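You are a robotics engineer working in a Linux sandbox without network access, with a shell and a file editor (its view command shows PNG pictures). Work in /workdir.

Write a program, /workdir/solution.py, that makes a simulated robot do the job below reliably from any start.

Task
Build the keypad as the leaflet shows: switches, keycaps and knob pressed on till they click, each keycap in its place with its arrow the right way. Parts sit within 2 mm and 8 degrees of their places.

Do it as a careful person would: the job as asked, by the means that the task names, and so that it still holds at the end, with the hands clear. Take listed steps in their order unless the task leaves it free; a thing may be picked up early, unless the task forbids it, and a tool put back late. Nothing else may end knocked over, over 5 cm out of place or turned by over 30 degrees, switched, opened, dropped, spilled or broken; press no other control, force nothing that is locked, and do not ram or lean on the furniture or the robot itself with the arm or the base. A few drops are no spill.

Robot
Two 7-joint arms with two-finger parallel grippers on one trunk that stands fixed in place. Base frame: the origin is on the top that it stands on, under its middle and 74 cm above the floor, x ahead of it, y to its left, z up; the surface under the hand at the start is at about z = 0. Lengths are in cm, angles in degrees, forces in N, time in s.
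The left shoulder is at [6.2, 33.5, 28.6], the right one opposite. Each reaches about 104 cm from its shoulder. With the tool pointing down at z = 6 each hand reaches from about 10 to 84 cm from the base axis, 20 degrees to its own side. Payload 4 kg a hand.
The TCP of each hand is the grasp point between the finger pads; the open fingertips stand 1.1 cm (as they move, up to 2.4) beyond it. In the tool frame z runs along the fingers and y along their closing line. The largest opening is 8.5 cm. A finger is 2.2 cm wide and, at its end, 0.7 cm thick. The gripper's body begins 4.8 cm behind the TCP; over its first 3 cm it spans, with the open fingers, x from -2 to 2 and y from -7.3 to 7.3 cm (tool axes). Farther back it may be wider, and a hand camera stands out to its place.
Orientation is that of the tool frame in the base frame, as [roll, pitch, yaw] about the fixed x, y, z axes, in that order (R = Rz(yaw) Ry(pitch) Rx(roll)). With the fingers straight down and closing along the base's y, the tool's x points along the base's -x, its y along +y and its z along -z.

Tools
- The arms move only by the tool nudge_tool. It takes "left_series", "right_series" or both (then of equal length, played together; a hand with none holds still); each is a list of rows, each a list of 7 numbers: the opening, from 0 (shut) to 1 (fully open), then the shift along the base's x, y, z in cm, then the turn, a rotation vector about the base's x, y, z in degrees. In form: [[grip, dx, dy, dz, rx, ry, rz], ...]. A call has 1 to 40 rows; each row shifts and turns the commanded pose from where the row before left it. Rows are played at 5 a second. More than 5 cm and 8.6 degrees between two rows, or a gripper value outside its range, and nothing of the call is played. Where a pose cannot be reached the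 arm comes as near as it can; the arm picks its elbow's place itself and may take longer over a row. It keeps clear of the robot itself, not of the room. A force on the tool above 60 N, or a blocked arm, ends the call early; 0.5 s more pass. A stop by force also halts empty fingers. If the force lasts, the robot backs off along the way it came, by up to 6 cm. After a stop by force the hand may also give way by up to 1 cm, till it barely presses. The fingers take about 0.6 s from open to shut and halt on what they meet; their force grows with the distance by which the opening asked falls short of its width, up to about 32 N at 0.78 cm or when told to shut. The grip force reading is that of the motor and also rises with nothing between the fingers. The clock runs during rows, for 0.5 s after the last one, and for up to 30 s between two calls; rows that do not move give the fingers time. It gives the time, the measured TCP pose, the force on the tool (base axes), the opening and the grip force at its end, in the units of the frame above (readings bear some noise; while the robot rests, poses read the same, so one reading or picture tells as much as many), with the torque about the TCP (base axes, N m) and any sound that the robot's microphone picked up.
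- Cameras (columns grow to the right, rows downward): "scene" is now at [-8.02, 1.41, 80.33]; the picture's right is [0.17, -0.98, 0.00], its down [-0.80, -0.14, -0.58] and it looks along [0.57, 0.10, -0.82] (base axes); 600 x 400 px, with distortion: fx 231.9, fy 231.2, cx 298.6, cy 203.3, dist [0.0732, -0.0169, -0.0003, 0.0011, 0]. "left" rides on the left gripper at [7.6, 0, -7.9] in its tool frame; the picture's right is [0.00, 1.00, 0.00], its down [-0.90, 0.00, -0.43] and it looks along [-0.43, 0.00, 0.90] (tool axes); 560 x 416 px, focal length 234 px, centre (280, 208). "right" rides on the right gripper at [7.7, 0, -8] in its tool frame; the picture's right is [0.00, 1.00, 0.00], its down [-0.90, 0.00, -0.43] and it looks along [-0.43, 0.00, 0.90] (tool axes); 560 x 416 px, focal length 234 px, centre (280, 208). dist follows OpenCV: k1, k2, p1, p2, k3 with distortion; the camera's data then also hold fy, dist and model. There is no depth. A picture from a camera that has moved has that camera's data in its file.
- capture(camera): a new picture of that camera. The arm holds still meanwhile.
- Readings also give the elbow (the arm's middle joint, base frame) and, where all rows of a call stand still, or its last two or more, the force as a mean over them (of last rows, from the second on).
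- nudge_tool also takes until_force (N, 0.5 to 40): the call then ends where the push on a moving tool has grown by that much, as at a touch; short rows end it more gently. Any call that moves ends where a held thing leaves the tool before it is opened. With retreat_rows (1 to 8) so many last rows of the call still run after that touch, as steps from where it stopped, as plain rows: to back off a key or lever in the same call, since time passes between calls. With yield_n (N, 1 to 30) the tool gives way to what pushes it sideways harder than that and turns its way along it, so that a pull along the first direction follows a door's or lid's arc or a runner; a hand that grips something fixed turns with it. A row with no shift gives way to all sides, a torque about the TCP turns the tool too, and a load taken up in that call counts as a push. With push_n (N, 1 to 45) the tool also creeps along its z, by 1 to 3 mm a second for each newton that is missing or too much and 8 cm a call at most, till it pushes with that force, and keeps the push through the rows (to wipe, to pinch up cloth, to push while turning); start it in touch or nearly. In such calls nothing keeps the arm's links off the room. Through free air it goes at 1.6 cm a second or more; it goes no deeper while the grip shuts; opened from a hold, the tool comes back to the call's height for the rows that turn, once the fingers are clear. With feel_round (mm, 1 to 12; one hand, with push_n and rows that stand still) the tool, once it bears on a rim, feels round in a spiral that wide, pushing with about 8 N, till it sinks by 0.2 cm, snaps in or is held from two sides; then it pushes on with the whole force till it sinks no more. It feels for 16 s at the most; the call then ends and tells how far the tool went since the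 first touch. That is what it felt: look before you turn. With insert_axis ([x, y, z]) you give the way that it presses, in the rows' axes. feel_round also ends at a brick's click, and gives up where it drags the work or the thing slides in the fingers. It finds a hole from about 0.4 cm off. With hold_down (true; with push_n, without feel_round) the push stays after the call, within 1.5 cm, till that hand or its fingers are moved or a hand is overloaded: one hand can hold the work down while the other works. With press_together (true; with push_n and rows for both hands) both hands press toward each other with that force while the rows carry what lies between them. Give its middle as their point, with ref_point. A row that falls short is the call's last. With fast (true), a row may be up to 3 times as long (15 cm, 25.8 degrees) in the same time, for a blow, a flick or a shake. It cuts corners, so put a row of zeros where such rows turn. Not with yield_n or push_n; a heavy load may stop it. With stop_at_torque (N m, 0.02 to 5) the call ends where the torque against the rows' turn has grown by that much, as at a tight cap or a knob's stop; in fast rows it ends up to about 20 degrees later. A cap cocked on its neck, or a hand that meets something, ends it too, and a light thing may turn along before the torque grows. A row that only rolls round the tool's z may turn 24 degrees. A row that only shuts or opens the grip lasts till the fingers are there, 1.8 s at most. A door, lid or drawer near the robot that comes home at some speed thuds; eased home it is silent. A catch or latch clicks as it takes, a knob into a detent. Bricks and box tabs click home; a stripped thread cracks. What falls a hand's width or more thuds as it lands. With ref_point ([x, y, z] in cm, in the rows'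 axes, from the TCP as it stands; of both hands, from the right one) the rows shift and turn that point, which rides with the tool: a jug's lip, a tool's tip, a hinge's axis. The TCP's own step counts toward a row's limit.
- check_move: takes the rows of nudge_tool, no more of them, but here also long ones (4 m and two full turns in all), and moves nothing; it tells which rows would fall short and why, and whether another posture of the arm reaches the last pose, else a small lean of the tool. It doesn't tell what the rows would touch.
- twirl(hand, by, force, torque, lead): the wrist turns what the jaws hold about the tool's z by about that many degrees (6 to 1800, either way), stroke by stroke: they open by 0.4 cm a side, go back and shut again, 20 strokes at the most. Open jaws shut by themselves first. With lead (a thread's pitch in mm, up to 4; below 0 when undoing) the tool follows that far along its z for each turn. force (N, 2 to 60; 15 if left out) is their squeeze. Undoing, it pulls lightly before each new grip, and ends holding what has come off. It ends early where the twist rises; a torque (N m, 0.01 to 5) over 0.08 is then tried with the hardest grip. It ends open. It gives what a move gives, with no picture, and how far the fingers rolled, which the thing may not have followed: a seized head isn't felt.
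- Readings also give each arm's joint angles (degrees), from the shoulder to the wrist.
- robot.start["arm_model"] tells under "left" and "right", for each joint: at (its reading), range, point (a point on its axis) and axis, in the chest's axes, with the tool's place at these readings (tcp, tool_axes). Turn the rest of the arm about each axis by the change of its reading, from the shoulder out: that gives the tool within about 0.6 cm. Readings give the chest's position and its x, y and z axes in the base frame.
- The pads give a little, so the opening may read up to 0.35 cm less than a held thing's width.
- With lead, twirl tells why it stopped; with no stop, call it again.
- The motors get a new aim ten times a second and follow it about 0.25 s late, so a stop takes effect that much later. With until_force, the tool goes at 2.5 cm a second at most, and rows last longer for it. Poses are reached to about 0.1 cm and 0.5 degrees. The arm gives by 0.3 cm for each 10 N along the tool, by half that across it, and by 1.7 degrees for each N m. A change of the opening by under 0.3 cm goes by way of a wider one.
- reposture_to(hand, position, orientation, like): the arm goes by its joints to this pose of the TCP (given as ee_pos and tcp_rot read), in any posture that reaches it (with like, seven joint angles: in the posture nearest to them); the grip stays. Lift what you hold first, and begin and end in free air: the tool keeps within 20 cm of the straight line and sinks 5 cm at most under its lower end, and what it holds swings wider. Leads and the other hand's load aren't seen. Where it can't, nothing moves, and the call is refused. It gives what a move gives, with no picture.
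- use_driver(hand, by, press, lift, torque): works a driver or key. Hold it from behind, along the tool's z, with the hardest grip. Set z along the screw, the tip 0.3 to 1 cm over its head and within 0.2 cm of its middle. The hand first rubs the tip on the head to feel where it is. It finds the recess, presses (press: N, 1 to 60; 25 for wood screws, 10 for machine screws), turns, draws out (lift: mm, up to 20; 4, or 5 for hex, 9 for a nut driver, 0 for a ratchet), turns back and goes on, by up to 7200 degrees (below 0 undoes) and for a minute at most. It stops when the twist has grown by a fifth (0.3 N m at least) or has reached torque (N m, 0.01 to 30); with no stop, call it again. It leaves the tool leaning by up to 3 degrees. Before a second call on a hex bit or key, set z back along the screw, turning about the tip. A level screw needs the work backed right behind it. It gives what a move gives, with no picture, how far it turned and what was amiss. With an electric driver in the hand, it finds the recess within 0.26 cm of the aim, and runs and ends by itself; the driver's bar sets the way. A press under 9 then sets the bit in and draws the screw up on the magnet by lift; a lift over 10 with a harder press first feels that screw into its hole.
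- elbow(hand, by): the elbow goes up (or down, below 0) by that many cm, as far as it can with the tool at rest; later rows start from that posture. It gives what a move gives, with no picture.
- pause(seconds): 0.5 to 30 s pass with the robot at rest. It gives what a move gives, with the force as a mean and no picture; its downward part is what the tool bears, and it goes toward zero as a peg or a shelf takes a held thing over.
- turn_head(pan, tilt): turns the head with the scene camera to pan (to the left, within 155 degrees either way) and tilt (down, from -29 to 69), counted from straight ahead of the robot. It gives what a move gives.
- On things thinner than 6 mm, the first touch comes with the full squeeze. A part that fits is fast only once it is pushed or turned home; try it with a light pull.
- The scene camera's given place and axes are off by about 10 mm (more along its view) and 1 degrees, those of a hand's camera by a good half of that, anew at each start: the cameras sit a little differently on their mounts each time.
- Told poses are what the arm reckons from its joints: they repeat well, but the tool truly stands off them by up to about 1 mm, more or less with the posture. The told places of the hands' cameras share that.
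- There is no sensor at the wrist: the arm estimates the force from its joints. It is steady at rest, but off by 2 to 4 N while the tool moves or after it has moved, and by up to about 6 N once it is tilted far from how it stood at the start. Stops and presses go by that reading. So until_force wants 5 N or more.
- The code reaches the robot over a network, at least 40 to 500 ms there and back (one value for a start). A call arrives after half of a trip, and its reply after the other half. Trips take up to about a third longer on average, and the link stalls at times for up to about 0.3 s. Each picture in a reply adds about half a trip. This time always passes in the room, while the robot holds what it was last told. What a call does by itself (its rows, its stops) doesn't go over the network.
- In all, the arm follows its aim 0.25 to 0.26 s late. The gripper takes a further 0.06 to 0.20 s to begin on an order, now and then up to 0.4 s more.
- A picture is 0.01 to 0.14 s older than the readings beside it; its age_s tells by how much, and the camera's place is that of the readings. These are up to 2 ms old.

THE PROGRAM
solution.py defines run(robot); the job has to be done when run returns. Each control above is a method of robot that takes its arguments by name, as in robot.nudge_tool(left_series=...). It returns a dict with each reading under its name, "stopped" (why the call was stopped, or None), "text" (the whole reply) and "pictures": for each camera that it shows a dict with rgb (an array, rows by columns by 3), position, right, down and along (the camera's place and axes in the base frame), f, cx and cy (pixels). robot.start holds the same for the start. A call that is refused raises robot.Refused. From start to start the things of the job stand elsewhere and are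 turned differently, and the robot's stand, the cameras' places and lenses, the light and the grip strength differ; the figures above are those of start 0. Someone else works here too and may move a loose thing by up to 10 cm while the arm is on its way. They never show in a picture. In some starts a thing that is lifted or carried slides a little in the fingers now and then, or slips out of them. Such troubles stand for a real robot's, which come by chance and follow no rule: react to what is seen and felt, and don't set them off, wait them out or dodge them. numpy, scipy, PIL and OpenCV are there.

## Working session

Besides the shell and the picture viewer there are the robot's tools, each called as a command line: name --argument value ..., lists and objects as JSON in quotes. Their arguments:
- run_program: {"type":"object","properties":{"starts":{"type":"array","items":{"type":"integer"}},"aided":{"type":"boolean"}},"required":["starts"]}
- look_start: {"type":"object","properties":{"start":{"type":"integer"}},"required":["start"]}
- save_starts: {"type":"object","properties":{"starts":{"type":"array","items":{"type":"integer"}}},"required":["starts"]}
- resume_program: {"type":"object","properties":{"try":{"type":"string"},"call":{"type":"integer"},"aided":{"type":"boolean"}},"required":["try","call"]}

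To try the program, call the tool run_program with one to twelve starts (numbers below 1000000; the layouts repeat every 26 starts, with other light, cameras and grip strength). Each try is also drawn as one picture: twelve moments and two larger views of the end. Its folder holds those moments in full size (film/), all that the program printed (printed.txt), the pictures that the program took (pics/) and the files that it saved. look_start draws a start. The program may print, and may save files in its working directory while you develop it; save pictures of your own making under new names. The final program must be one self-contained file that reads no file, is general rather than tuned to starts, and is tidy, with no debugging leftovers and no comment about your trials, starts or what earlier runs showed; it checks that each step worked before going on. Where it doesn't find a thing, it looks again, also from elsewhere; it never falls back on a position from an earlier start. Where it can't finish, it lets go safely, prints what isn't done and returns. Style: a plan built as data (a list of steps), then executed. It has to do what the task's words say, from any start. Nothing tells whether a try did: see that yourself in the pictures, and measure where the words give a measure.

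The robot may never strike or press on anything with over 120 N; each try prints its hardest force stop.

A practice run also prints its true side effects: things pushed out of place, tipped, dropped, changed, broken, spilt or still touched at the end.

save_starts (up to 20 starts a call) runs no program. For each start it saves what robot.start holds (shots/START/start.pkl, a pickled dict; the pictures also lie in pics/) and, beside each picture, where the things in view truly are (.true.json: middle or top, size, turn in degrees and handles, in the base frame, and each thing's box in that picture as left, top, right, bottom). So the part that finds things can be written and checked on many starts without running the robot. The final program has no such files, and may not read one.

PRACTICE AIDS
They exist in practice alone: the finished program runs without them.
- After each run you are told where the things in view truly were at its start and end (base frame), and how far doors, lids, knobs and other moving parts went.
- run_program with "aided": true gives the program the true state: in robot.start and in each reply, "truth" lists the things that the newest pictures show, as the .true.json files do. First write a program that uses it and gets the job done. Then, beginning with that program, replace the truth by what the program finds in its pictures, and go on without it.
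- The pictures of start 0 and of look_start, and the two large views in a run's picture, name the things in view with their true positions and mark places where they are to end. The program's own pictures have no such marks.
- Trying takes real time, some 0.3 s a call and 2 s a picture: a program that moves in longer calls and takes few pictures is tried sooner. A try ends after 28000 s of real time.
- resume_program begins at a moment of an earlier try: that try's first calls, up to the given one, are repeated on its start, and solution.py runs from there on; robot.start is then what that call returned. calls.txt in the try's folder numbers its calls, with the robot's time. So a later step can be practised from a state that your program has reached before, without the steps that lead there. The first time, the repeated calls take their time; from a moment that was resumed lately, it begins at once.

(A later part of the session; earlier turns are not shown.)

View /workdir/dev/g.png

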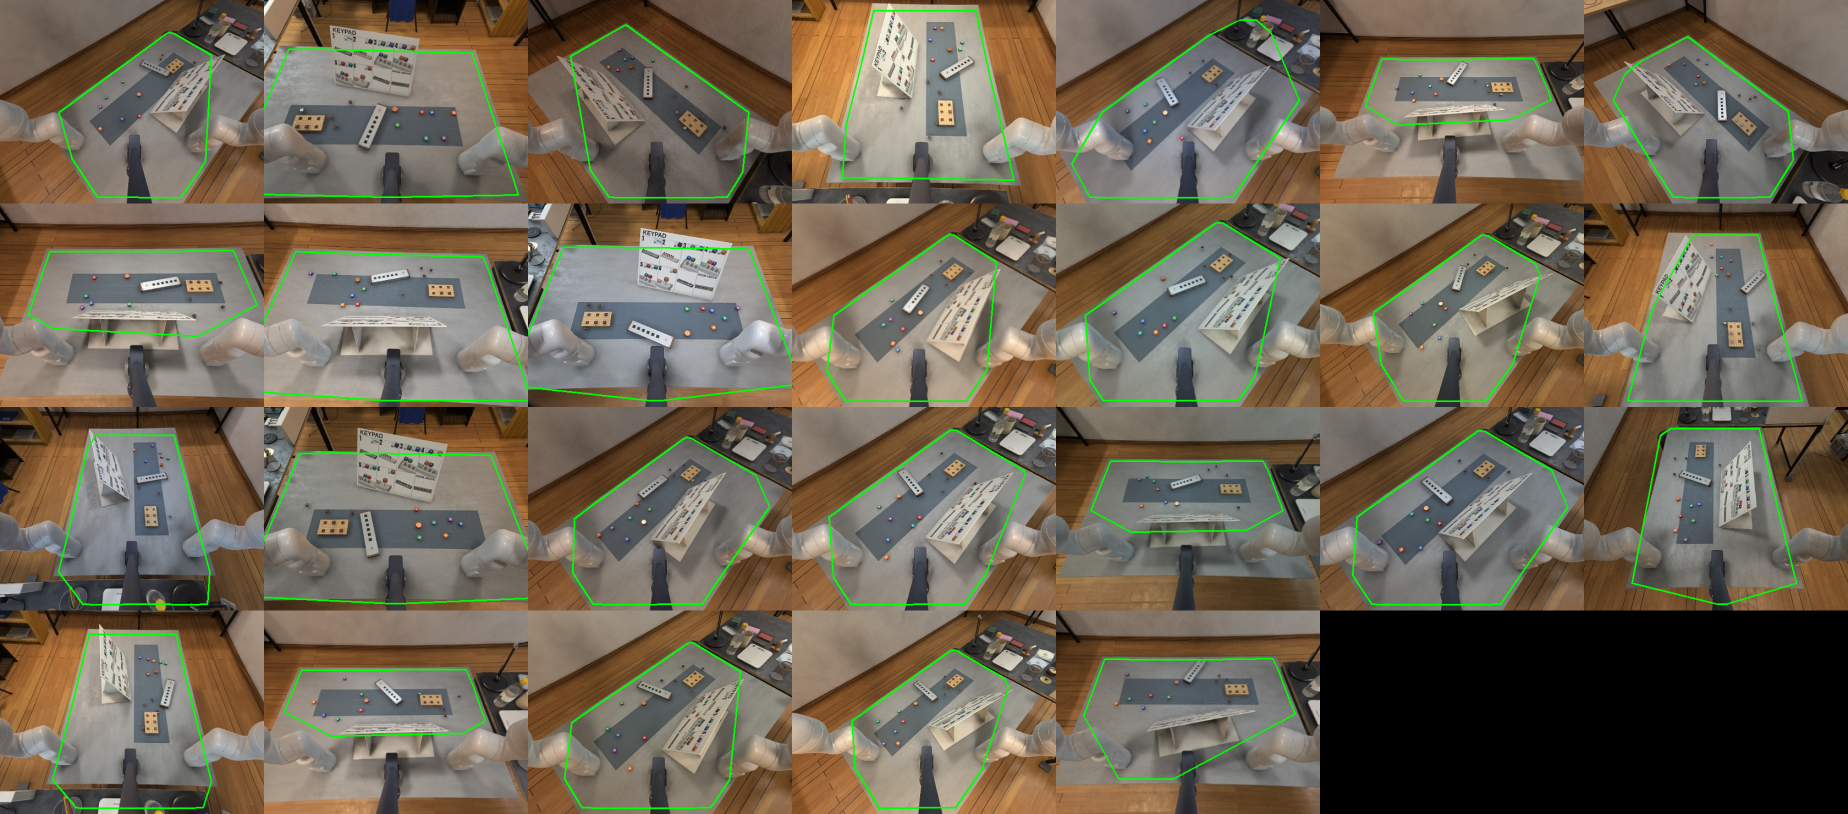

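```bash
cd /workdir && wc -l src/* && cat src/10_base.py src/20_arm.py src/30_body.py
```

```text
  103 src/10_base.py
  146 src/20_arm.py
  141 src/30_body.py
  119 src/40_shapes.py
  196 src/50_vision.py
  193 src/60_finding.py
  234 src/70_scout.py
 1132 total
"""Builds the keypad: six switches, six keycaps and the knob, in the leaflet's order.

Lengths are in cm and angles in degrees; poses are 4x4 matrices in the base frame.
"""
import itertools
from contextlib import suppress
from dataclasses import dataclass

import cv2
import numpy as np
from scipy import ndimage
from scipy.optimize import least_squares
from scipy.spatial.transform import Rotation

HANDS = ("left", "right")
UP = np.array([0.0, 0.0, 1.0])


class Setback(Exception):
    """An action did not work out; the step may be tried again."""


# ---------------------------------------------------------------- geometry

def shift(x=0.0, y=0.0, z=0.0):
    pose = np.eye(4)
    pose[:3, 3] = x, y, z
    return pose


def turn(axis, angle):
    i, j = {"x": (1, 2), "y": (2, 0), "z": (0, 1)}[axis]
    pose = np.eye(4)
    pose[i, i] = pose[j, j] = np.cos(np.radians(angle))
    pose[j, i] = np.sin(np.radians(angle))
    pose[i, j] = -pose[j, i]
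    return pose


def twist(values):
    """The pose given by a shift and a rotation vector."""
    pose = shift(*values[:3])
    pose[:3, :3] = cv2.Rodrigues(np.radians(np.asarray(values[3:6], float)))[0]
    return pose


def flat(x, y, yaw, z=0.0):
    return shift(x, y, z) @ turn("z", yaw)


def inverse(pose):
    return np.linalg.inv(pose)


def apply(pose, points):
    return np.asarray(points, float) @ pose[:3, :3].T + pose[:3, 3]


def length(vectors):
    return np.linalg.norm(vectors, axis=-1)


def unit(vectors):
    return vectors / (length(vectors)[..., None] + 1e-12)


def yaw_of(pose):
    return np.degrees(np.arctan2(pose[1, 0], pose[0, 0]))


def tilt_of(pose):
    return np.degrees(np.arccos(np.clip(pose[2, 2], -1, 1)))


def difference(start, goal):
    """Shift and rotation vector, in base axes, that lead from one pose to another."""
    spin = Rotation.from_matrix(goal[:3, :3] @ start[:3, :3].T).as_rotvec(degrees=True)
    return goal[:3, 3] - start[:3, 3], spin


def lattice(*axes):
    return np.array(list(itertools.product(*axes)), float)


@dataclass
class Box:
    pose: np.ndarray
    half: tuple
    margin: float = 0.0

    def distance(self, points):
        excess = np.abs(apply(inverse(self.pose), points)) - self.half
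        return length(np.maximum(excess, 0)) + np.minimum(excess.max(-1), 0) - self.margin

    def corners(self):
        return apply(self.pose, lattice((-1, 1), (-1, 1), (-1, 1)) * self.half)


def block(pose, size, margin=0.0):
    """A box that stands on the origin of pose."""
    return Box(pose @ shift(z=size[2] / 2), np.array(size) / 2, margin)


# ---------------------------------------------------------------- the arms

FINGERS_DOWN = turn("y", 180)
CAMERA_MOUNT = shift(7.69, 0, -8.04) @ turn("y", -25.47) @ turn("z", 90)
FULL_OPENING = 8.5
PARKED = np.array([-25.0, -12.0, 0.0, 62.0, 0.0, 105.0, 0.0])
MAST = [block(shift(1.8) @ turn("y", -15) @ shift(z=-2), (8.5, 8.5, 80)), Box(shift(-10, 0, 82), (9, 9, 9))]
JOINT_WEIGHTS = np.array([1.0, 1.0, 0.8, 0.8, 0.6, 0.6, 0.4])


def tip_reach(opening):
    """How far the fingertips stand beyond the TCP."""
    return float(np.interp(opening, [0, 2, 3, 4.3, 5.1, 7, 8.5], [2.38, 2.38, 2.35, 2.22, 2.08, 1.62, 1.1]))


def finger_balls(opening):
    """Balls (x, y, z, radius) in the tool frame that fill the fingers."""
    tip, gap = tip_reach(opening), opening / 2
    balls = [(x, gap + y, tip - z, 0.15) for x in (-0.95, -0.32, 0.32, 0.95) for y in (0.15, 0.55)
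             for z in (0.15, 0.8, 1.5, 2.3, 3.2)]
    balls += [(0, gap + 0.75, tip - 2.2, 0.75), (0, gap + 0.9, tip - 3.4, 0.9), (0, gap + 1.6, tip - 5.0, 1.6)]
    balls = np.array(balls)
    return np.vstack([balls, balls * (1, -1, 1, 1)])


def hand_balls(opening):
    """Balls in the tool frame that fill the gripper's body, the cameras and the wrist."""
    span = 4.3 + 0.12 * opening
    return np.array([
        (0, span, -6.5, 2.2), (0, -span, -6.5, 2.2), (0, 1.8, -6.0, 2.3), (0, -1.8, -6.0, 2.3),
        (0, 3.8, -9.0, 2.5), (0, -3.8, -9.0, 2.5), (0, 0, -10.0, 4.0), (0, 0, -13.5, 4.3),
        (0, 0, -18, 4.5), (0, 0, -22.5, 4.6), (0, 0, -27, 5.0),
        (8.1, 0, -9.0, 3.0), (4.8, 0, -11, 2.5), (5.5, 2.5, -16, 3.0), (5.5, -2.5, -16, 3.0)])


def finger_hulls(opening):
    """Corners, in the tool frame, of convex bodies round the fingers and their links."""
    tip, gap = tip_reach(opening), opening / 2
    pad = np.vstack([lattice((-1.15, 1.15), (gap, gap + 0.85), [tip + 0.05]),
                     lattice((-1.15, 1.15), (gap, gap + 1.7), [tip - 4.0])])
    links = np.vstack([lattice((-2, 2), (gap - 0.1, gap + 3.0), [tip - 3.8]), lattice((-2, 2), (0, 7.3), [-6.5])])
    palm = lattice((-2, 3.6), (-4, 4), (-5.2, -7))
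    return [pad, pad * (1, -1, 1), links, links * (1, -1, 1), palm]


def spin_matrices(axes, angles):
    return Rotation.from_rotvec(axes * angles[:, None], degrees=True).as_matrix()


def zyz_angles(matrices, branch):
    """Angles of Rz Ry Rz; branch is the sign of the middle one."""
    first = np.arctan2(branch * matrices[:, 1, 2], branch * matrices[:, 0, 2])
    middle = branch * np.arccos(np.clip(matrices[:, 2, 2], -1, 1))
    last = np.arctan2(branch * matrices[:, 2, 1], -branch * matrices[:, 2, 0])
    return np.degrees(np.stack([first, middle, last], 1))


class Chain:
    """Kinematics of one arm, for many postures at a time."""

    def __init__(self, model, chest):
        self.at = np.array(model["at"], float)
        self.points = apply(chest, model["point"])
        self.axes = unit(np.array(model["axis"]) @ chest[:3, :3].T)
        tool = shift(*model["tcp"])
        tool[:3, :3] = Rotation.from_matrix(np.array(model["tool_axes"]).T).as_matrix()
        self.tool = chest @ tool
        self.low, self.high = np.array(model["range"], float).T
        tools, points, axes = self.forward(np.zeros((1, 7)))
        self.signs = np.sign(axes[0].sum(1))
        self.stretched = tools[0, :3, :3]
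        self.shoulder = np.r_[points[0, 0, :2], points[0, 1, 2]]
        self.upper, self.fore, self.hand = np.diff(np.r_[points[0, [1, 3, 5], 2], tools[0, 2, 3]])

    def forward(self, postures):
        """Tool poses, and the points and axes of the joints."""
        count = len(postures)
        spin, offset = np.tile(np.eye(3), (count, 1, 1)), np.zeros((count, 3))
        points, axes = np.empty((2, count, 7, 3))
        for i in range(7):
            points[:, i] = spin @ self.points[i] + offset
            axes[:, i] = spin @ self.axes[i]
            spin = spin @ spin_matrices(self.axes[i], postures[:, i] - self.at[i])
            offset = points[:, i] - spin @ self.points[i]
        moved = np.tile(np.eye(4), (count, 1, 1))
        moved[:, :3, :3], moved[:, :3, 3] = spin, offset
        return moved @ self.tool, points, axes

    def solve(self, goals, seeds, rounds=8):
        """Postures near the seeds for the goals, and which of them get there."""
        postures = np.array(seeds, float)
        for _ in range(rounds):
            tools, points, axes = self.forward(postures)
            spin = Rotation.from_matrix(goals[:, :3, :3] @ tools[:, :3, :3].transpose(0, 2, 1)).as_rotvec()
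            error = np.hstack([goals[:, :3, 3] - tools[:, :3, 3], 25 * spin])
            jacobian = np.concatenate([np.cross(axes, tools[:, None, :3, 3] - points), 25 * axes], 2)
            pull = np.linalg.solve(jacobian.transpose(0, 2, 1) @ jacobian + 0.5 * np.eye(6), error[..., None])
            step = np.degrees(jacobian @ pull)[..., 0]
            step /= np.maximum(1, np.abs(step).max(1, keepdims=True) / 20)
            postures = np.clip(postures + step, self.low + 3, self.high - 3)
        return postures, length(error) < 0.1

    def postures(self, goals, swivels=(0, -25, 25, -50, 50)):
        """All sorts of postures that reach the goals, and the goal that each belongs to."""
        index, swivel, branch = lattice(range(len(goals)), np.radians(swivels), (1, -1)).T
        index = index.astype(int)
        line = goals[index, :3, 3] - self.hand * goals[index, :3, 2] - self.shoulder
        span, line = length(line), unit(line)
        side = unit(np.cross(UP, line))
        out = np.cross(line, side) * np.cos(swivel)[:, None] + side * np.sin(swivel)[:, None]
        rise = np.arccos(np.clip((self.upper ** 2 + span ** 2 - self.fore ** 2) / (2 * self.upper * span), -1, 1))
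        bend = np.degrees(np.arccos(np.clip(
            (span ** 2 - self.upper ** 2 - self.fore ** 2) / (2 * self.upper * self.fore), -1, 1)))
        along = line * np.cos(rise)[:, None] + out * np.sin(rise)[:, None]
        hinge = np.cross(out, line)
        upper = np.stack([np.cross(hinge, along), hinge, along], 2)
        fore = spin_matrices(hinge, bend) @ upper
        wrist = fore.transpose(0, 2, 1) @ goals[index, :3, :3] @ self.stretched.T
        lean = np.where(upper[:, 2, 0] <= 0, 1, -1)
        seeds = np.column_stack([zyz_angles(upper, lean), bend, zyz_angles(wrist, branch)]) * self.signs
        keep = (span < self.upper + self.fore) & np.all((seeds > self.low - 6) & (seeds < self.high + 6), 1)
        if not keep.any():
            return seeds[keep], index[keep]
        postures, reached = self.solve(goals[index[keep]], seeds[keep])
        return postures[reached], index[keep][reached]

    def strain(self, postures):
        """How awkward postures are: near the joints' ends, twisted or stretched out."""
        room = np.minimum(postures - self.low, self.high - postures)
        twisted = (postures[:, 2] / 70) ** 2 + (postures[:, 4] / 130) ** 2 + (postures[:, 0] / 130) ** 4
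        straight = np.maximum(0, 1 - postures[:, 3] / 35) * 3 + np.maximum(0, 1 - np.abs(postures[:, 5]) / 15)
        return 3 * (np.maximum(0, 1 - room / 14) ** 2).sum(1) + twisted + straight

    def balls(self, postures, opening):
        """Centres and radii of balls that fill the arm: ten on the links, the rest on the hand."""
        tools, points, _ = self.forward(postures)
        share = np.linspace(0.2, 1, 5)[:, None]
        links = [points[:, None, a] * (1 - share) + points[:, None, b] * share for a, b in ((1, 3), (3, 5))]
        gap, tip = opening / 2, tip_reach(opening)
        fingers = [(0, side * (gap + y), tip - z, r) for side in (-1, 1)
                   for y, z, r in ((0.35, 0.9, 1.3), (0.7, 2.8, 1.3), (1.6, 5, 1.8))]
        hand = np.vstack([hand_balls(opening), fingers, (0, 0, tip, 1.3)])
        centres = hand[:, :3] @ tools[:, :3, :3].transpose(0, 2, 1) + tools[:, None, :3, 3]
        return np.concatenate(links + [centres], 1), np.r_[[5.5] * 5, [5.0] * 5, hand[:, 3]]


class Body:
    """The robot's controls, with its latest readings and the sounds that it heard."""

    def __init__(self, robot):
        self.robot, self.reading = robot, robot.start
        chest = shift(*robot.start["chest position"])
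        chest[:3, :3] = np.array(robot.start["chest axes"]).T
        self.chains = {hand: Chain(robot.start["arm_model"][hand], chest) for hand in HANDS}
        self.grip = {hand: FULL_OPENING for hand in HANDS}
        self.sounds = []

    def call(self, control, **arguments):
        try:
            reply = getattr(self.robot, control)(**arguments)
        except self.robot.Refused as refusal:
            raise Setback(f"{control} was refused: {refusal}") from refusal
        if "left_ee_pos" in reply:
            self.reading = reply
        self.sounds += str(reply.get("heard", "")).replace(",", " ").split()
        return reply

    def pose(self, hand):
        pose = shift(*self.reading[f"{hand}_ee_pos"])
        pose[:3, :3] = Rotation.from_euler("xyz", self.reading[f"{hand}_tcp_rot"], degrees=True).as_matrix()
        return pose

    def posture(self, hand):
        return np.array(self.reading[f"{hand}_joint angles"], float)

    def opening(self, hand):
        return self.reading[f"{hand}_opening"]

    def parked(self, hand):
        return np.abs(self.posture(hand) - PARKED).max() < 10

    def rows(self, hand, step, spin, pace):
        count = int(np.clip(np.ceil(max(length(step) / pace, length(spin) / 6)), 1, 36))
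        return [[min(1.0, self.grip[hand] / FULL_OPENING), *(np.r_[step, spin] / count).tolist()]] * count

    def nudge(self, hand, step=(0, 0, 0), spin=(0, 0, 0), pace=2.5, rest=0, **options):
        rows = self.rows(hand, step, spin, pace) + self.rows(hand, (0, 0, 0), (0, 0, 0), 1) * rest
        reply = self.call("nudge_tool", **{f"{hand}_series": rows}, **options)
        if reply["stopped"] and not options:
            raise Setback(reply["stopped"])
        return reply

    def move(self, hand, goal, **options):
        """Goes straight to a pose."""
        return self.nudge(hand, *difference(self.pose(hand), goal), **options)

    def reaches(self, hand, goal):
        rows = self.rows(hand, *difference(self.pose(hand), goal), 2.5)
        return "fall short" not in self.call("check_move", **{f"{hand}_series": rows})["text"]

    def set_grip(self, hand, opening):
        if opening != self.grip[hand]:
            self.grip[hand] = opening
            self.nudge(hand, rest=1)

    def hulls(self, camera):
        """Sets of points round the pieces of the robot that a camera may see."""
        ball = unit(lattice((-1, 0, 1), (-1, 0, 1), (-1, 0, 1)))
        hulls = [MAST[0].corners()]
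        for hand, chain in self.chains.items():
            joints = [chain.shoulder * (1 - UP) + 5 * UP, *chain.forward(self.posture(hand)[None])[1][0, [1, 3, 5]]]
            if hand != camera:
                joints.append(apply(self.pose(hand), (2, 0, -10)))
            hulls += [np.vstack([a + 7.5 * ball, b + 7.5 * ball]) for a, b in zip(joints, joints[1:])]
            hulls += [apply(self.pose(hand), hull) for hull in finger_hulls(self.opening(hand))]
        return hulls

    def room(self, hand, postures, boxes, others=None):
        """The least gap, for each posture, between the arm and the boxes, the table and the robot."""
        other = HANDS[hand == "left"]
        centres, radii = self.chains[hand].balls(postures, self.opening(hand))
        gaps = centres[..., 2] - radii
        for box in boxes + MAST:
            gaps = np.minimum(gaps, box.distance(centres) - radii)
        for chain in self.chains.values():
            nearest = np.minimum(centres * UP, chain.shoulder * UP) + chain.shoulder * (1 - UP)
            first = 5 if chain is self.chains[hand] else 0
            gaps[:, first:] = np.minimum(gaps, length(centres - nearest) - radii - 6.5)[:, first:]
        parked, sizes = self.chains[other].balls(np.atleast_2d(self.posture(other) if others is None else others), 8)
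        crossing = length(centres[:, ::2, None] - parked[0, ::2]) - radii[::2, None] - sizes[::2] - 5
        folding = length(centres[:, 10:, None] - centres[:, None, :5]) - radii[10:, None] - 7
        return np.min([gaps.min(1), crossing.min((1, 2)), folding.min((1, 2))], 0)

    def routes(self, hand, goal):
        """Ways to a posture as lists of postures, the low and straight ones first."""
        chain, start = self.chains[hand], self.posture(hand)
        ends = chain.forward(np.array([start, goal]))[0]
        share = np.linspace(0, 1, int(length(ends[1, :3, 3] - ends[0, :3, 3]) / 22) + 2)[:, None]
        blend = start * (1 - share) + goal * share
        for height in (0, 11, 18, 27, 35, 45):
            poses = chain.forward(blend)[0]
            poses[:, :3, 3] = ends[0, :3, 3] * (1 - share) + ends[1, :3, 3] * share
            poses[:, 2, 3] = np.maximum(poses[:, 2, 3], height)
            yield [start, *chain.solve(poses, blend, 12)[0], goal]
        chance = np.random.default_rng(int(self.reading["t"] * 10))
        for _ in range(150):
            raised = ends.copy()
            raised[:, :3, 3] += chance.uniform((-8, -8, 2), (8, 8, 30), (2, 3))
            first, last = chain.solve(raised, [start, goal], 12)[0]
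            middle = (first + last) / 2
            yield [start, first, middle + (PARKED - middle) * chance.uniform(0, 1, 7), last, goal]

    def travel(self, hand, goal, boxes, pose=None):
        """Goes to a posture on a way that keeps clear of the boxes; pose is the exact place of the tool there."""
        chain, start = self.chains[hand], self.posture(hand)
        at_ends = self.room(hand, np.array([start, goal]), boxes) - 0.3
        for route in self.routes(hand, goal):
            path = np.vstack([np.linspace(a, b, int(np.abs(b - a).max() / 2) + 2) for a, b in zip(route, route[1:])])
            way = np.r_[0, np.cumsum(length(np.diff(path, axis=0) * JOINT_WEIGHTS))]
            wanted = np.minimum(1.5, np.minimum(at_ends[0] + 0.03 * way, at_ends[1] + 0.03 * (way[-1] - way)))
            if np.all(self.room(hand, path, boxes) > wanted):
                break
        else:
            raise Setback("no clear way for the arm")
        stops = [stop for stop in route[1:-1] if min(np.abs(stop - start).max(), np.abs(stop - goal).max()) > 1]
        for stop in stops + [goal]:
            tool = pose if stop is goal and pose is not None else chain.forward(stop[None])[0][0]
            reply = self.call("reposture_to", hand=hand, position=tool[:3, 3].tolist(), like=stop.tolist(),
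                              orientation=Rotation.from_matrix(tool[:3, :3]).as_euler("xyz", degrees=True).tolist())
            if reply["stopped"]:
                raise Setback(reply["stopped"])

    def options(self, hand, goals, boxes, gap=0.5):
        """For each goal pose: the cost of its best clear posture (infinite without one), and that posture."""
        chain = self.chains[hand]
        costs, best = np.full(len(goals), np.inf), np.zeros((len(goals), 7))
        postures, index = chain.postures(np.array(goals))
        if len(postures):
            room = self.room(hand, postures, boxes, PARKED)
            cost = (chain.strain(postures) + np.maximum(0, 3 - room) / 2
                    + length((postures - self.posture(hand)) * JOINT_WEIGHTS) / 200)
            for i in np.argsort(-cost):
                if room[i] > gap:
                    costs[index[i]], best[index[i]] = cost[i], postures[i]
        return costs, best
```

```bash
cd /workdir && cat src/40_shapes.py src/50_vision.py
```

```text
# ---------------------------------------------------------------- what the things look like

BLACK, CREAM, RED, WHITE, COPPER = (62, 61, 63), (200, 196, 184), (175, 62, 58), (222, 218, 212), (200, 128, 85)
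METAL, BOARD, WALNUT, BEECH = (185, 187, 192), (35, 50, 38), (115, 80, 62), (195, 160, 110)


@dataclass(eq=False)
class Face:
    corners: np.ndarray
    colour: np.ndarray
    level: float

    def __post_init__(self):
        self.normal = unit(np.cross(*np.diff(self.corners[:3], axis=0)))


def rectangle(width, depth=None, x=0.0, y=0.0):
    return np.array([(1, 1), (-1, 1), (-1, -1), (1, -1)]) * (width / 2, (depth or width) / 2) + (x, y)


def circle(width, sides=10):
    angles = np.arange(sides) * 2 * np.pi / sides
    return np.column_stack([np.cos(angles), np.sin(angles)]) * width / 2


def raised(outline, z):
    return np.column_stack([outline, np.full(len(outline), z)])


def decal(outline, z, colour):
    return Face(raised(outline, z), np.array(colour, float), z)


def prism(outline, bottom, top, colour, taper=1.0, flank=None):
    lower, upper = raised(outline, bottom), raised(outline * taper, top)
    colour, level = np.array(colour, float), (bottom + top) / 2
    flank = colour if flank is None else np.array(flank, float)
    sides = [Face(np.array([lower[i - 1], lower[i], upper[i], upper[i - 1]]), flank, level) for i in range(len(lower))]
    return sides + [Face(lower[::-1], colour, level), Face(upper, colour, level)]


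def wedge(base, tip, half):
    return np.array([(base, half), (base, -half), (tip, 0)])


@dataclass(eq=False)
class Kind:
    """A sort of part. Its frame has the origin in the middle of its foot."""
    name: str
    shape: list
    tint: tuple
    width: float
    height: float
    period: int      # it looks the same after this turn about its axis
    tilts: tuple     # those at which it comes to rest
    grip: float      # height of the fingertips over its foot while it is pressed on
    seat: float      # height of its foot in the finished keypad
    snag: float      # how far over its seat it stops when it misses

    def middle(self, pose):
        return apply(pose, (0, 0, self.height / 2))

    def underside(self, pose):
        return apply(pose, np.vstack([face.corners for face in self.shape]))[:, 2].min()

    def resting(self, point, yaw, tilt):
        """Its pose when it rests over a point."""
        pose = turn("z", yaw) @ turn("y", tilt) @ shift(z=-self.height / 2)
        return shift(*point) @ shift(z=-self.underside(pose)) @ pose

    def box(self, pose, margin=0.0):
        return block(pose, (self.width, self.width, self.height), margin)


def keycap(name, colour, sign, heading):
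    marks = [apply(turn("z", heading), raised(outline, 0))[:, :2] for outline in sign]
    shape = prism(rectangle(2.0), 0, 1.2, colour, 0.915) + [decal(mark, 1.2, WHITE) for mark in marks]
    return Kind(f"{name} keycap", shape, colour, 1.95, 1.2, 360, (0, 94, 180), 0.25, 2.6, 0.4)


DOUBLE = [wedge(-0.45, 0.04, 0.38), wedge(-0.01, 0.48, 0.38)]
KEYCAPS = [keycap("blue", (72, 104, 170), DOUBLE, 180),
           keycap("green", (62, 132, 74), [wedge(-0.32, 0.48, 0.45)], 0),
           keycap("orange", (205, 113, 52), DOUBLE, 0),
           keycap("purple", (115, 75, 140), [wedge(-0.38, 0.46, 0.45)], 90),
           keycap("teal", (53, 133, 128), [wedge(-0.38, 0.46, 0.45)], -90),
           keycap("red", (185, 62, 56), [wedge(-0.38, 0.13, 0.38), rectangle(0.22, 0.76, 0.26)], 0)]
SWITCH_TOP = (prism(rectangle(1.56), 0.8, 0.9, CREAM) + prism(rectangle(1.48), 0.9, 1.56, BLACK, 0.94)
              + prism(rectangle(0.69), 1.56, 1.63, RED) + prism(circle(0.44, sides=4), 1.63, 2.0, RED))
SWITCH_FOOT = prism(circle(0.38, sides=6), 0, 0.3, CREAM) + prism(rectangle(1.24), 0.3, 0.8, CREAM, 1.15)
SWITCH = Kind("switch", SWITCH_FOOT + SWITCH_TOP, (92, 66, 68), 1.53, 2.0, 90, (0, 35, 93, 140, 180), 0.94, 1.4, 0.45)
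KNOB = Kind("knob", prism(circle(2.82, sides=16), 0, 1.6, COPPER) + prism(circle(2.82, sides=16), 1.6, 1.8, COPPER, 0.9),
            COPPER, 2.8, 1.8, 15, (0, 90, 180), 0.4, 2.5, 1.2)
KINDS = [SWITCH, *KEYCAPS, KNOB]

CASE_SIZE, TRAY_SIZE = (23.0, 5.2, 2.2), (13.6, 7.6, 1.6)
HOLES = lattice(np.arange(6) * 2.5 - 8.65, [0], CASE_SIZE[2:])
SHAFT_AT = 8.04
POCKETS = lattice((-4.2, 0, 4.2), (-2.1, 2.1), [0.8])
CASE = (prism(rectangle(*CASE_SIZE[:2]), 0, 2.2, WALNUT, flank=(130, 125, 120))
        + [decal(rectangle(21.4, 5.2), 2.2, METAL)] + [decal(rectangle(1.42, x=x), z, BOARD) for x, _, z in HOLES])
SHAFT = prism(circle(1.16, sides=6), 2.2, 2.35, METAL) + prism(circle(0.62), 2.35, 3.7, METAL)
TRAY = prism(rectangle(*TRAY_SIZE[:2]), 0, 1.6, BEECH) + [
    decal(rectangle(1.5, x=x, y=y), 1.6, (95, 75, 50)) for x, y, _ in POCKETS]
LEAFLET_PROFILE = [(-9.65, 0.3), (5.2, 26.4), (9.65, 0.3)]
LEAFLET_EDGES = np.array([[(-21, *corner), (21, *corner)] for corner in LEAFLET_PROFILE]
                         + [[(x, *LEAFLET_PROFILE[0]), (x, *corner)] for corner in LEAFLET_PROFILE[1:] for x in (-21, 21)])


def leaflet_boxes(pose, margin):
    return [Box(pose @ shift(y=-9.65) @ turn("x", 60.5) @ shift(0, 15.2, -0.3), (21, 15.2, 0.4), margin),
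            block(pose, (42, 19.3, 0.5), margin), block(pose @ shift(y=2), (27, 12, 9), margin),
            block(pose @ shift(y=2.5), (27, 5, 17), margin)]


def leaflet_hull(pose, margin):
    points = np.vstack([np.linspace(*edge, 9) for edge in LEAFLET_EDGES])
    return apply(pose, points + margin * np.sign(points) * (1, 1, 0))

# ---------------------------------------------------------------- pictures

NOISE = 12.0


def smooth(image, sigma):
    return cv2.GaussianBlur(image, (0, 0), sigma).reshape(image.shape)


def dulled(image, share):
    """Lets brightness count less than colour."""
    return image - share * image.mean(2, keepdims=True)


class View:
    """A picture and the camera that took it; mounts holds each camera's correction, hulls the robot's shape."""

    def __init__(self, camera, picture, mounts, hulls):
        self.camera, self.picture, self.mounts, self.hulls = camera, picture, mounts, hulls
        self.rgb = np.asarray(picture["rgb"], np.float32)
        self.told = shift(*picture["position"])
        axes = np.column_stack([picture["right"], picture["down"], picture["along"]])
        self.told[:3, :3] = Rotation.from_matrix(axes).as_matrix()

    @property
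    def pose(self):
        return self.told @ self.mounts[self.camera]

    def project(self, points, pose=None):
        local = apply(inverse(self.pose if pose is None else pose), points)
        rays = local[..., :2] / np.maximum(local[..., 2:], 0.05)
        spread = np.minimum((rays ** 2).sum(-1, keepdims=True), 3)
        lens = self.picture
        k1, k2 = lens.get("dist", (0, 0))[:2]
        rays = rays * (1 + k1 * spread + k2 * spread ** 2)
        return rays * (lens["f"], lens.get("fy", lens["f"])) + (lens["cx"] - 0.5, lens["cy"] - 0.5)

    def clear(self, hulls=()):
        """Which pixels are hidden neither by the robot nor by the convex hulls of these sets of points."""
        mask, pose = np.ones(self.rgb.shape[:2], np.float32), self.pose
        for hull in self.hulls + list(hulls):
            ahead = hull[(hull - pose[:3, 3]) @ pose[:3, 2] > 0.5]
            if len(ahead) > 2:
                cv2.fillConvexPoly(mask, cv2.convexHull(np.round(self.project(ahead)).astype(np.int32)), 0)
        return mask

    def shows(self, points, hulls=()):
        pixels = self.project(np.atleast_2d(points))
        return ndimage.map_coordinates(self.clear(hulls), pixels.T[::-1], order=0) > 0


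class Patch:
    """A piece of a picture, laid flat on the xy plane of a frame with step cm to the pixel."""

    def __init__(self, view, frame, half, step, hulls=(), detail=4.0):
        self.frame, self.step, self.detail = frame, step, detail
        self.middle = np.ceil(np.broadcast_to(half, 2) / step)
        self.eye = apply(inverse(frame), view.pose[:3, 3])
        cells = np.stack(np.meshgrid(*[np.arange(2 * count + 1) for count in self.middle]), -1)
        pixels = np.clip(view.project(self.place(cells)), -9, 9999).astype(np.float32)
        grain = length(self.eye) / view.picture["f"] / step
        source = smooth(view.rgb, 0.45 / grain) if grain < 0.8 else view.rgb
        self.blur = max(0.6, 0.8 * grain)
        self.image = cv2.remap(source, pixels, None, cv2.INTER_CUBIC, borderMode=cv2.BORDER_REPLICATE)
        self.valid = (cv2.remap(view.clear(hulls), pixels, None, cv2.INTER_LINEAR) > 0.99)[..., None].astype(np.float32)
        self.support = smooth(self.valid, detail) + 1e-4
        self.ground = np.median(self.image[self.valid[..., 0] > 0], 0) if self.valid.any() else np.zeros(3, np.float32)

    def place(self, cells):
        """Where pixels of the patch lie in the base frame."""
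        return ((np.asarray(cells) - self.middle) * self.step) @ self.frame[:3, :2].T + self.frame[:3, 3]

    def project(self, points):
        local = apply(inverse(self.frame), points)
        depth = self.eye[2] / np.maximum(self.eye[2] - local[..., 2:], 0.5)
        return (self.eye[:2] + (local[..., :2] - self.eye[:2]) * depth) / self.step + self.middle

    def outlines(self, figure, pose):
        """The faces of a figure that look at the camera, from back to front, with outline and shaded colour."""
        eye = apply(self.frame, self.eye)
        pieces = [(shape, pose @ offset) for shape, offset in figure]
        seen = []
        for shape, place in pieces[:1] + sorted(pieces[1:], key=lambda piece: -length(piece[1][:3, 3] - eye)):
            local = apply(inverse(place), eye)
            faces = sorted((face for face in shape if face.normal @ (local - face.corners[0]) > 0),
                           key=lambda face: -abs(face.level - local[2]))
            corners = self.project(apply(place, np.vstack([face.corners for face in faces])))
            for face, outline in zip(faces, np.split(corners, np.cumsum([len(face.corners) for face in faces]))):
                seen.append((face, outline, face.colour * (0.65 + 0.35 * (place[2, :3] @ face.normal))))
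        return seen

    def draw(self, outlines, inks, ground, fine):
        canvas = np.empty((self.image.shape[0] * fine, self.image.shape[1] * fine, len(ground)), np.uint8)
        cv2.rectangle(canvas, (0, 0), canvas.shape[1::-1], np.asarray(ground, float).tolist(), -1)
        for outline, ink in zip(outlines, inks):
            corners = np.round(((outline + 0.5) * fine - 0.5) * 16).astype(np.int32)
            cv2.fillConvexPoly(canvas, corners, np.asarray(ink, float).tolist(), shift=4)
        return canvas

    def paint(self, outlines, colours, ground, fine=4):
        canvas = self.draw(outlines, colours, ground, fine)
        return smooth(cv2.resize(canvas, self.image.shape[1::-1], interpolation=cv2.INTER_AREA).astype(np.float32),
                      self.blur)

    def sharpen(self, image, share=1.0):
        """Takes out slow changes, as those of light and shade."""
        return (image - share * smooth(image * self.valid, self.detail) / self.support) * self.valid

    def match(self, figure, poses, reach=np.inf, dulling=0.0):
        """Shifts each pose within the plane to where the figure looks most like the picture; the best come first."""
        image = dulled(self.sharpen(self.image), dulling)
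        energy = (image ** 2).sum(2)
        found = []
        for pose in poses:
            _, outlines, colours = zip(*self.outlines(figure, pose))
            corners = np.vstack(outlines)
            low = np.maximum(corners.min(0) - self.detail, 0).astype(int)
            crop = tuple(slice(a, int(b + self.detail + 2)) for a, b in zip(low, corners.max(0)))[::-1]
            window = (smooth(self.draw(outlines, [[255]] * len(outlines), [0], 1)[crop], 1.5) > 20).astype(np.float32)
            model = self.paint(outlines, colours, self.ground, 2)[crop]
            model = dulled(model - smooth(model, self.detail), dulling) * window
            power = np.maximum(cv2.matchTemplate(energy, window, cv2.TM_CCORR), 0) + 0.1 * (model ** 2).sum()
            score = cv2.matchTemplate(image, model, cv2.TM_CCORR) / np.sqrt(power * (model ** 2).sum())
            down, right = np.ogrid[:score.shape[0], :score.shape[1]]
            near = np.hypot(right - low[0], down - low[1]) * self.step <= reach
            _, best, _, cell = cv2.minMaxLoc(score * near)
            found.append((best, shift(*(self.place(cell) - self.place(low))) @ pose))
        return sorted(found, key=lambda item: -item[0])

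    def explain(self, figure, pose):
        """Gives each face the colour that suits the picture best; returns the colours and what is left over."""
        faces, outlines, shades = zip(*self.outlines(figure, pose))
        usual = {None: self.ground, **dict(zip(faces, shades))}
        labels = {face: label for label, face in enumerate(usual)}
        rows, columns = self.image.shape[:2]
        cells = np.arange(rows * columns).reshape(rows, columns).repeat(4, 0).repeat(4, 1) * len(labels)
        canvas = self.draw(outlines, [[labels[face]] for face in faces], [0], 4)
        cover = np.bincount((cells + canvas[..., 0]).ravel(), minlength=rows * columns * len(labels)) / 16
        cover = smooth(cover.reshape(rows, columns, -1).astype(np.float32), self.blur)
        design = self.sharpen(cover, 0.9).reshape(rows * columns, -1)
        pull = np.diag(0.004 * (cover * self.valid).sum((0, 1)) + 0.1)
        colours = np.array(list(usual.values()), np.float32)
        left = rest = self.sharpen(self.image, 0.9).reshape(-1, 3) - design @ colours
        for scale in (60, 20):
            weighted = design / (1 + (left ** 2).mean(1, keepdims=True) / scale ** 2)
            change = np.linalg.solve(weighted.T @ design + pull, weighted.T @ rest).astype(np.float32)
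            left = rest - design @ change
        return dict(zip(usual, np.clip(colours + change, 0, 255))), left, (pull @ change ** 2).mean(1).sum()

    def portray(self, figure, pose, colours):
        faces, outlines, shades = zip(*self.outlines(figure, pose))
        return self.paint(outlines, [colours.get(face, shade) for face, shade in zip(faces, shades)], colours[None])


def fit(patches, figure, pose, spread, pivot=None, radius=1.0, rounds=10):
    """Moves a figure till it suits the patches; returns its pose and the misfit.

    spread tells how far it may be off along and about the axes of pivot; radius is its size.
    """
    pivot = shift(*pose[:3, 3]) if pivot is None else pivot
    free = np.flatnonzero(spread)
    steps = (0.6 * patches[0].step * np.repeat([1, np.degrees(1 / radius)], 3))[free]
    stiffness = (steps / np.array(spread)[free]) ** 2 * 3

    def posed(values):
        return pivot @ twist(np.eye(6)[:, free] @ (values * steps)) @ inverse(pivot) @ pose

    values, best = np.zeros(len(free)), (np.inf, pose)
    for remaining in range(rounds, -1, -1):
        curvature, slope, misfit = np.diag(stiffness), -stiffness * values, stiffness @ values ** 2
        for patch in patches:
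            colours, left, oddness = patch.explain(figure, posed(values))
            excess = 1 + (left ** 2).mean(1) / NOISE ** 2
            misfit += np.log(excess).sum() + oddness / NOISE ** 2
            if remaining:
                changes = np.array([patch.sharpen(patch.portray(figure, posed(values + way), colours)
                                                  - patch.portray(figure, posed(values - way), colours), 0.9).ravel()
                                    for way in np.eye(len(free))]) / 2
                weighted = changes / excess.repeat(3) / (3 * NOISE ** 2)
                curvature, slope = curvature + weighted @ changes.T, slope + weighted @ left.ravel()
        best = min(best, (misfit, posed(values)), key=lambda item: item[0])
        change = np.linalg.solve(curvature, slope) * 1.3
        if np.abs(change).max() < 0.08:
            break
        values = values + np.clip(change, -3, 3)
    return best[::-1]


def resemblance(patch, figure, pose, colours=None):
    """How well a figure's look agrees with the picture round it, up to 1."""
    outlines = [outline for _, outline, _ in patch.outlines(figure, pose)]
    window = smooth(patch.draw(outlines, [[255]] * len(outlines), [0], 1), 1.5) > 20
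    drawn = patch.portray(figure, pose, colours or {None: patch.ground})
    seen, drawn = (dulled(smooth(patch.sharpen(image), 0.7), 0.65) * window for image in (patch.image, drawn))
    return float(unit(seen.ravel()) @ unit(drawn.ravel()))
```

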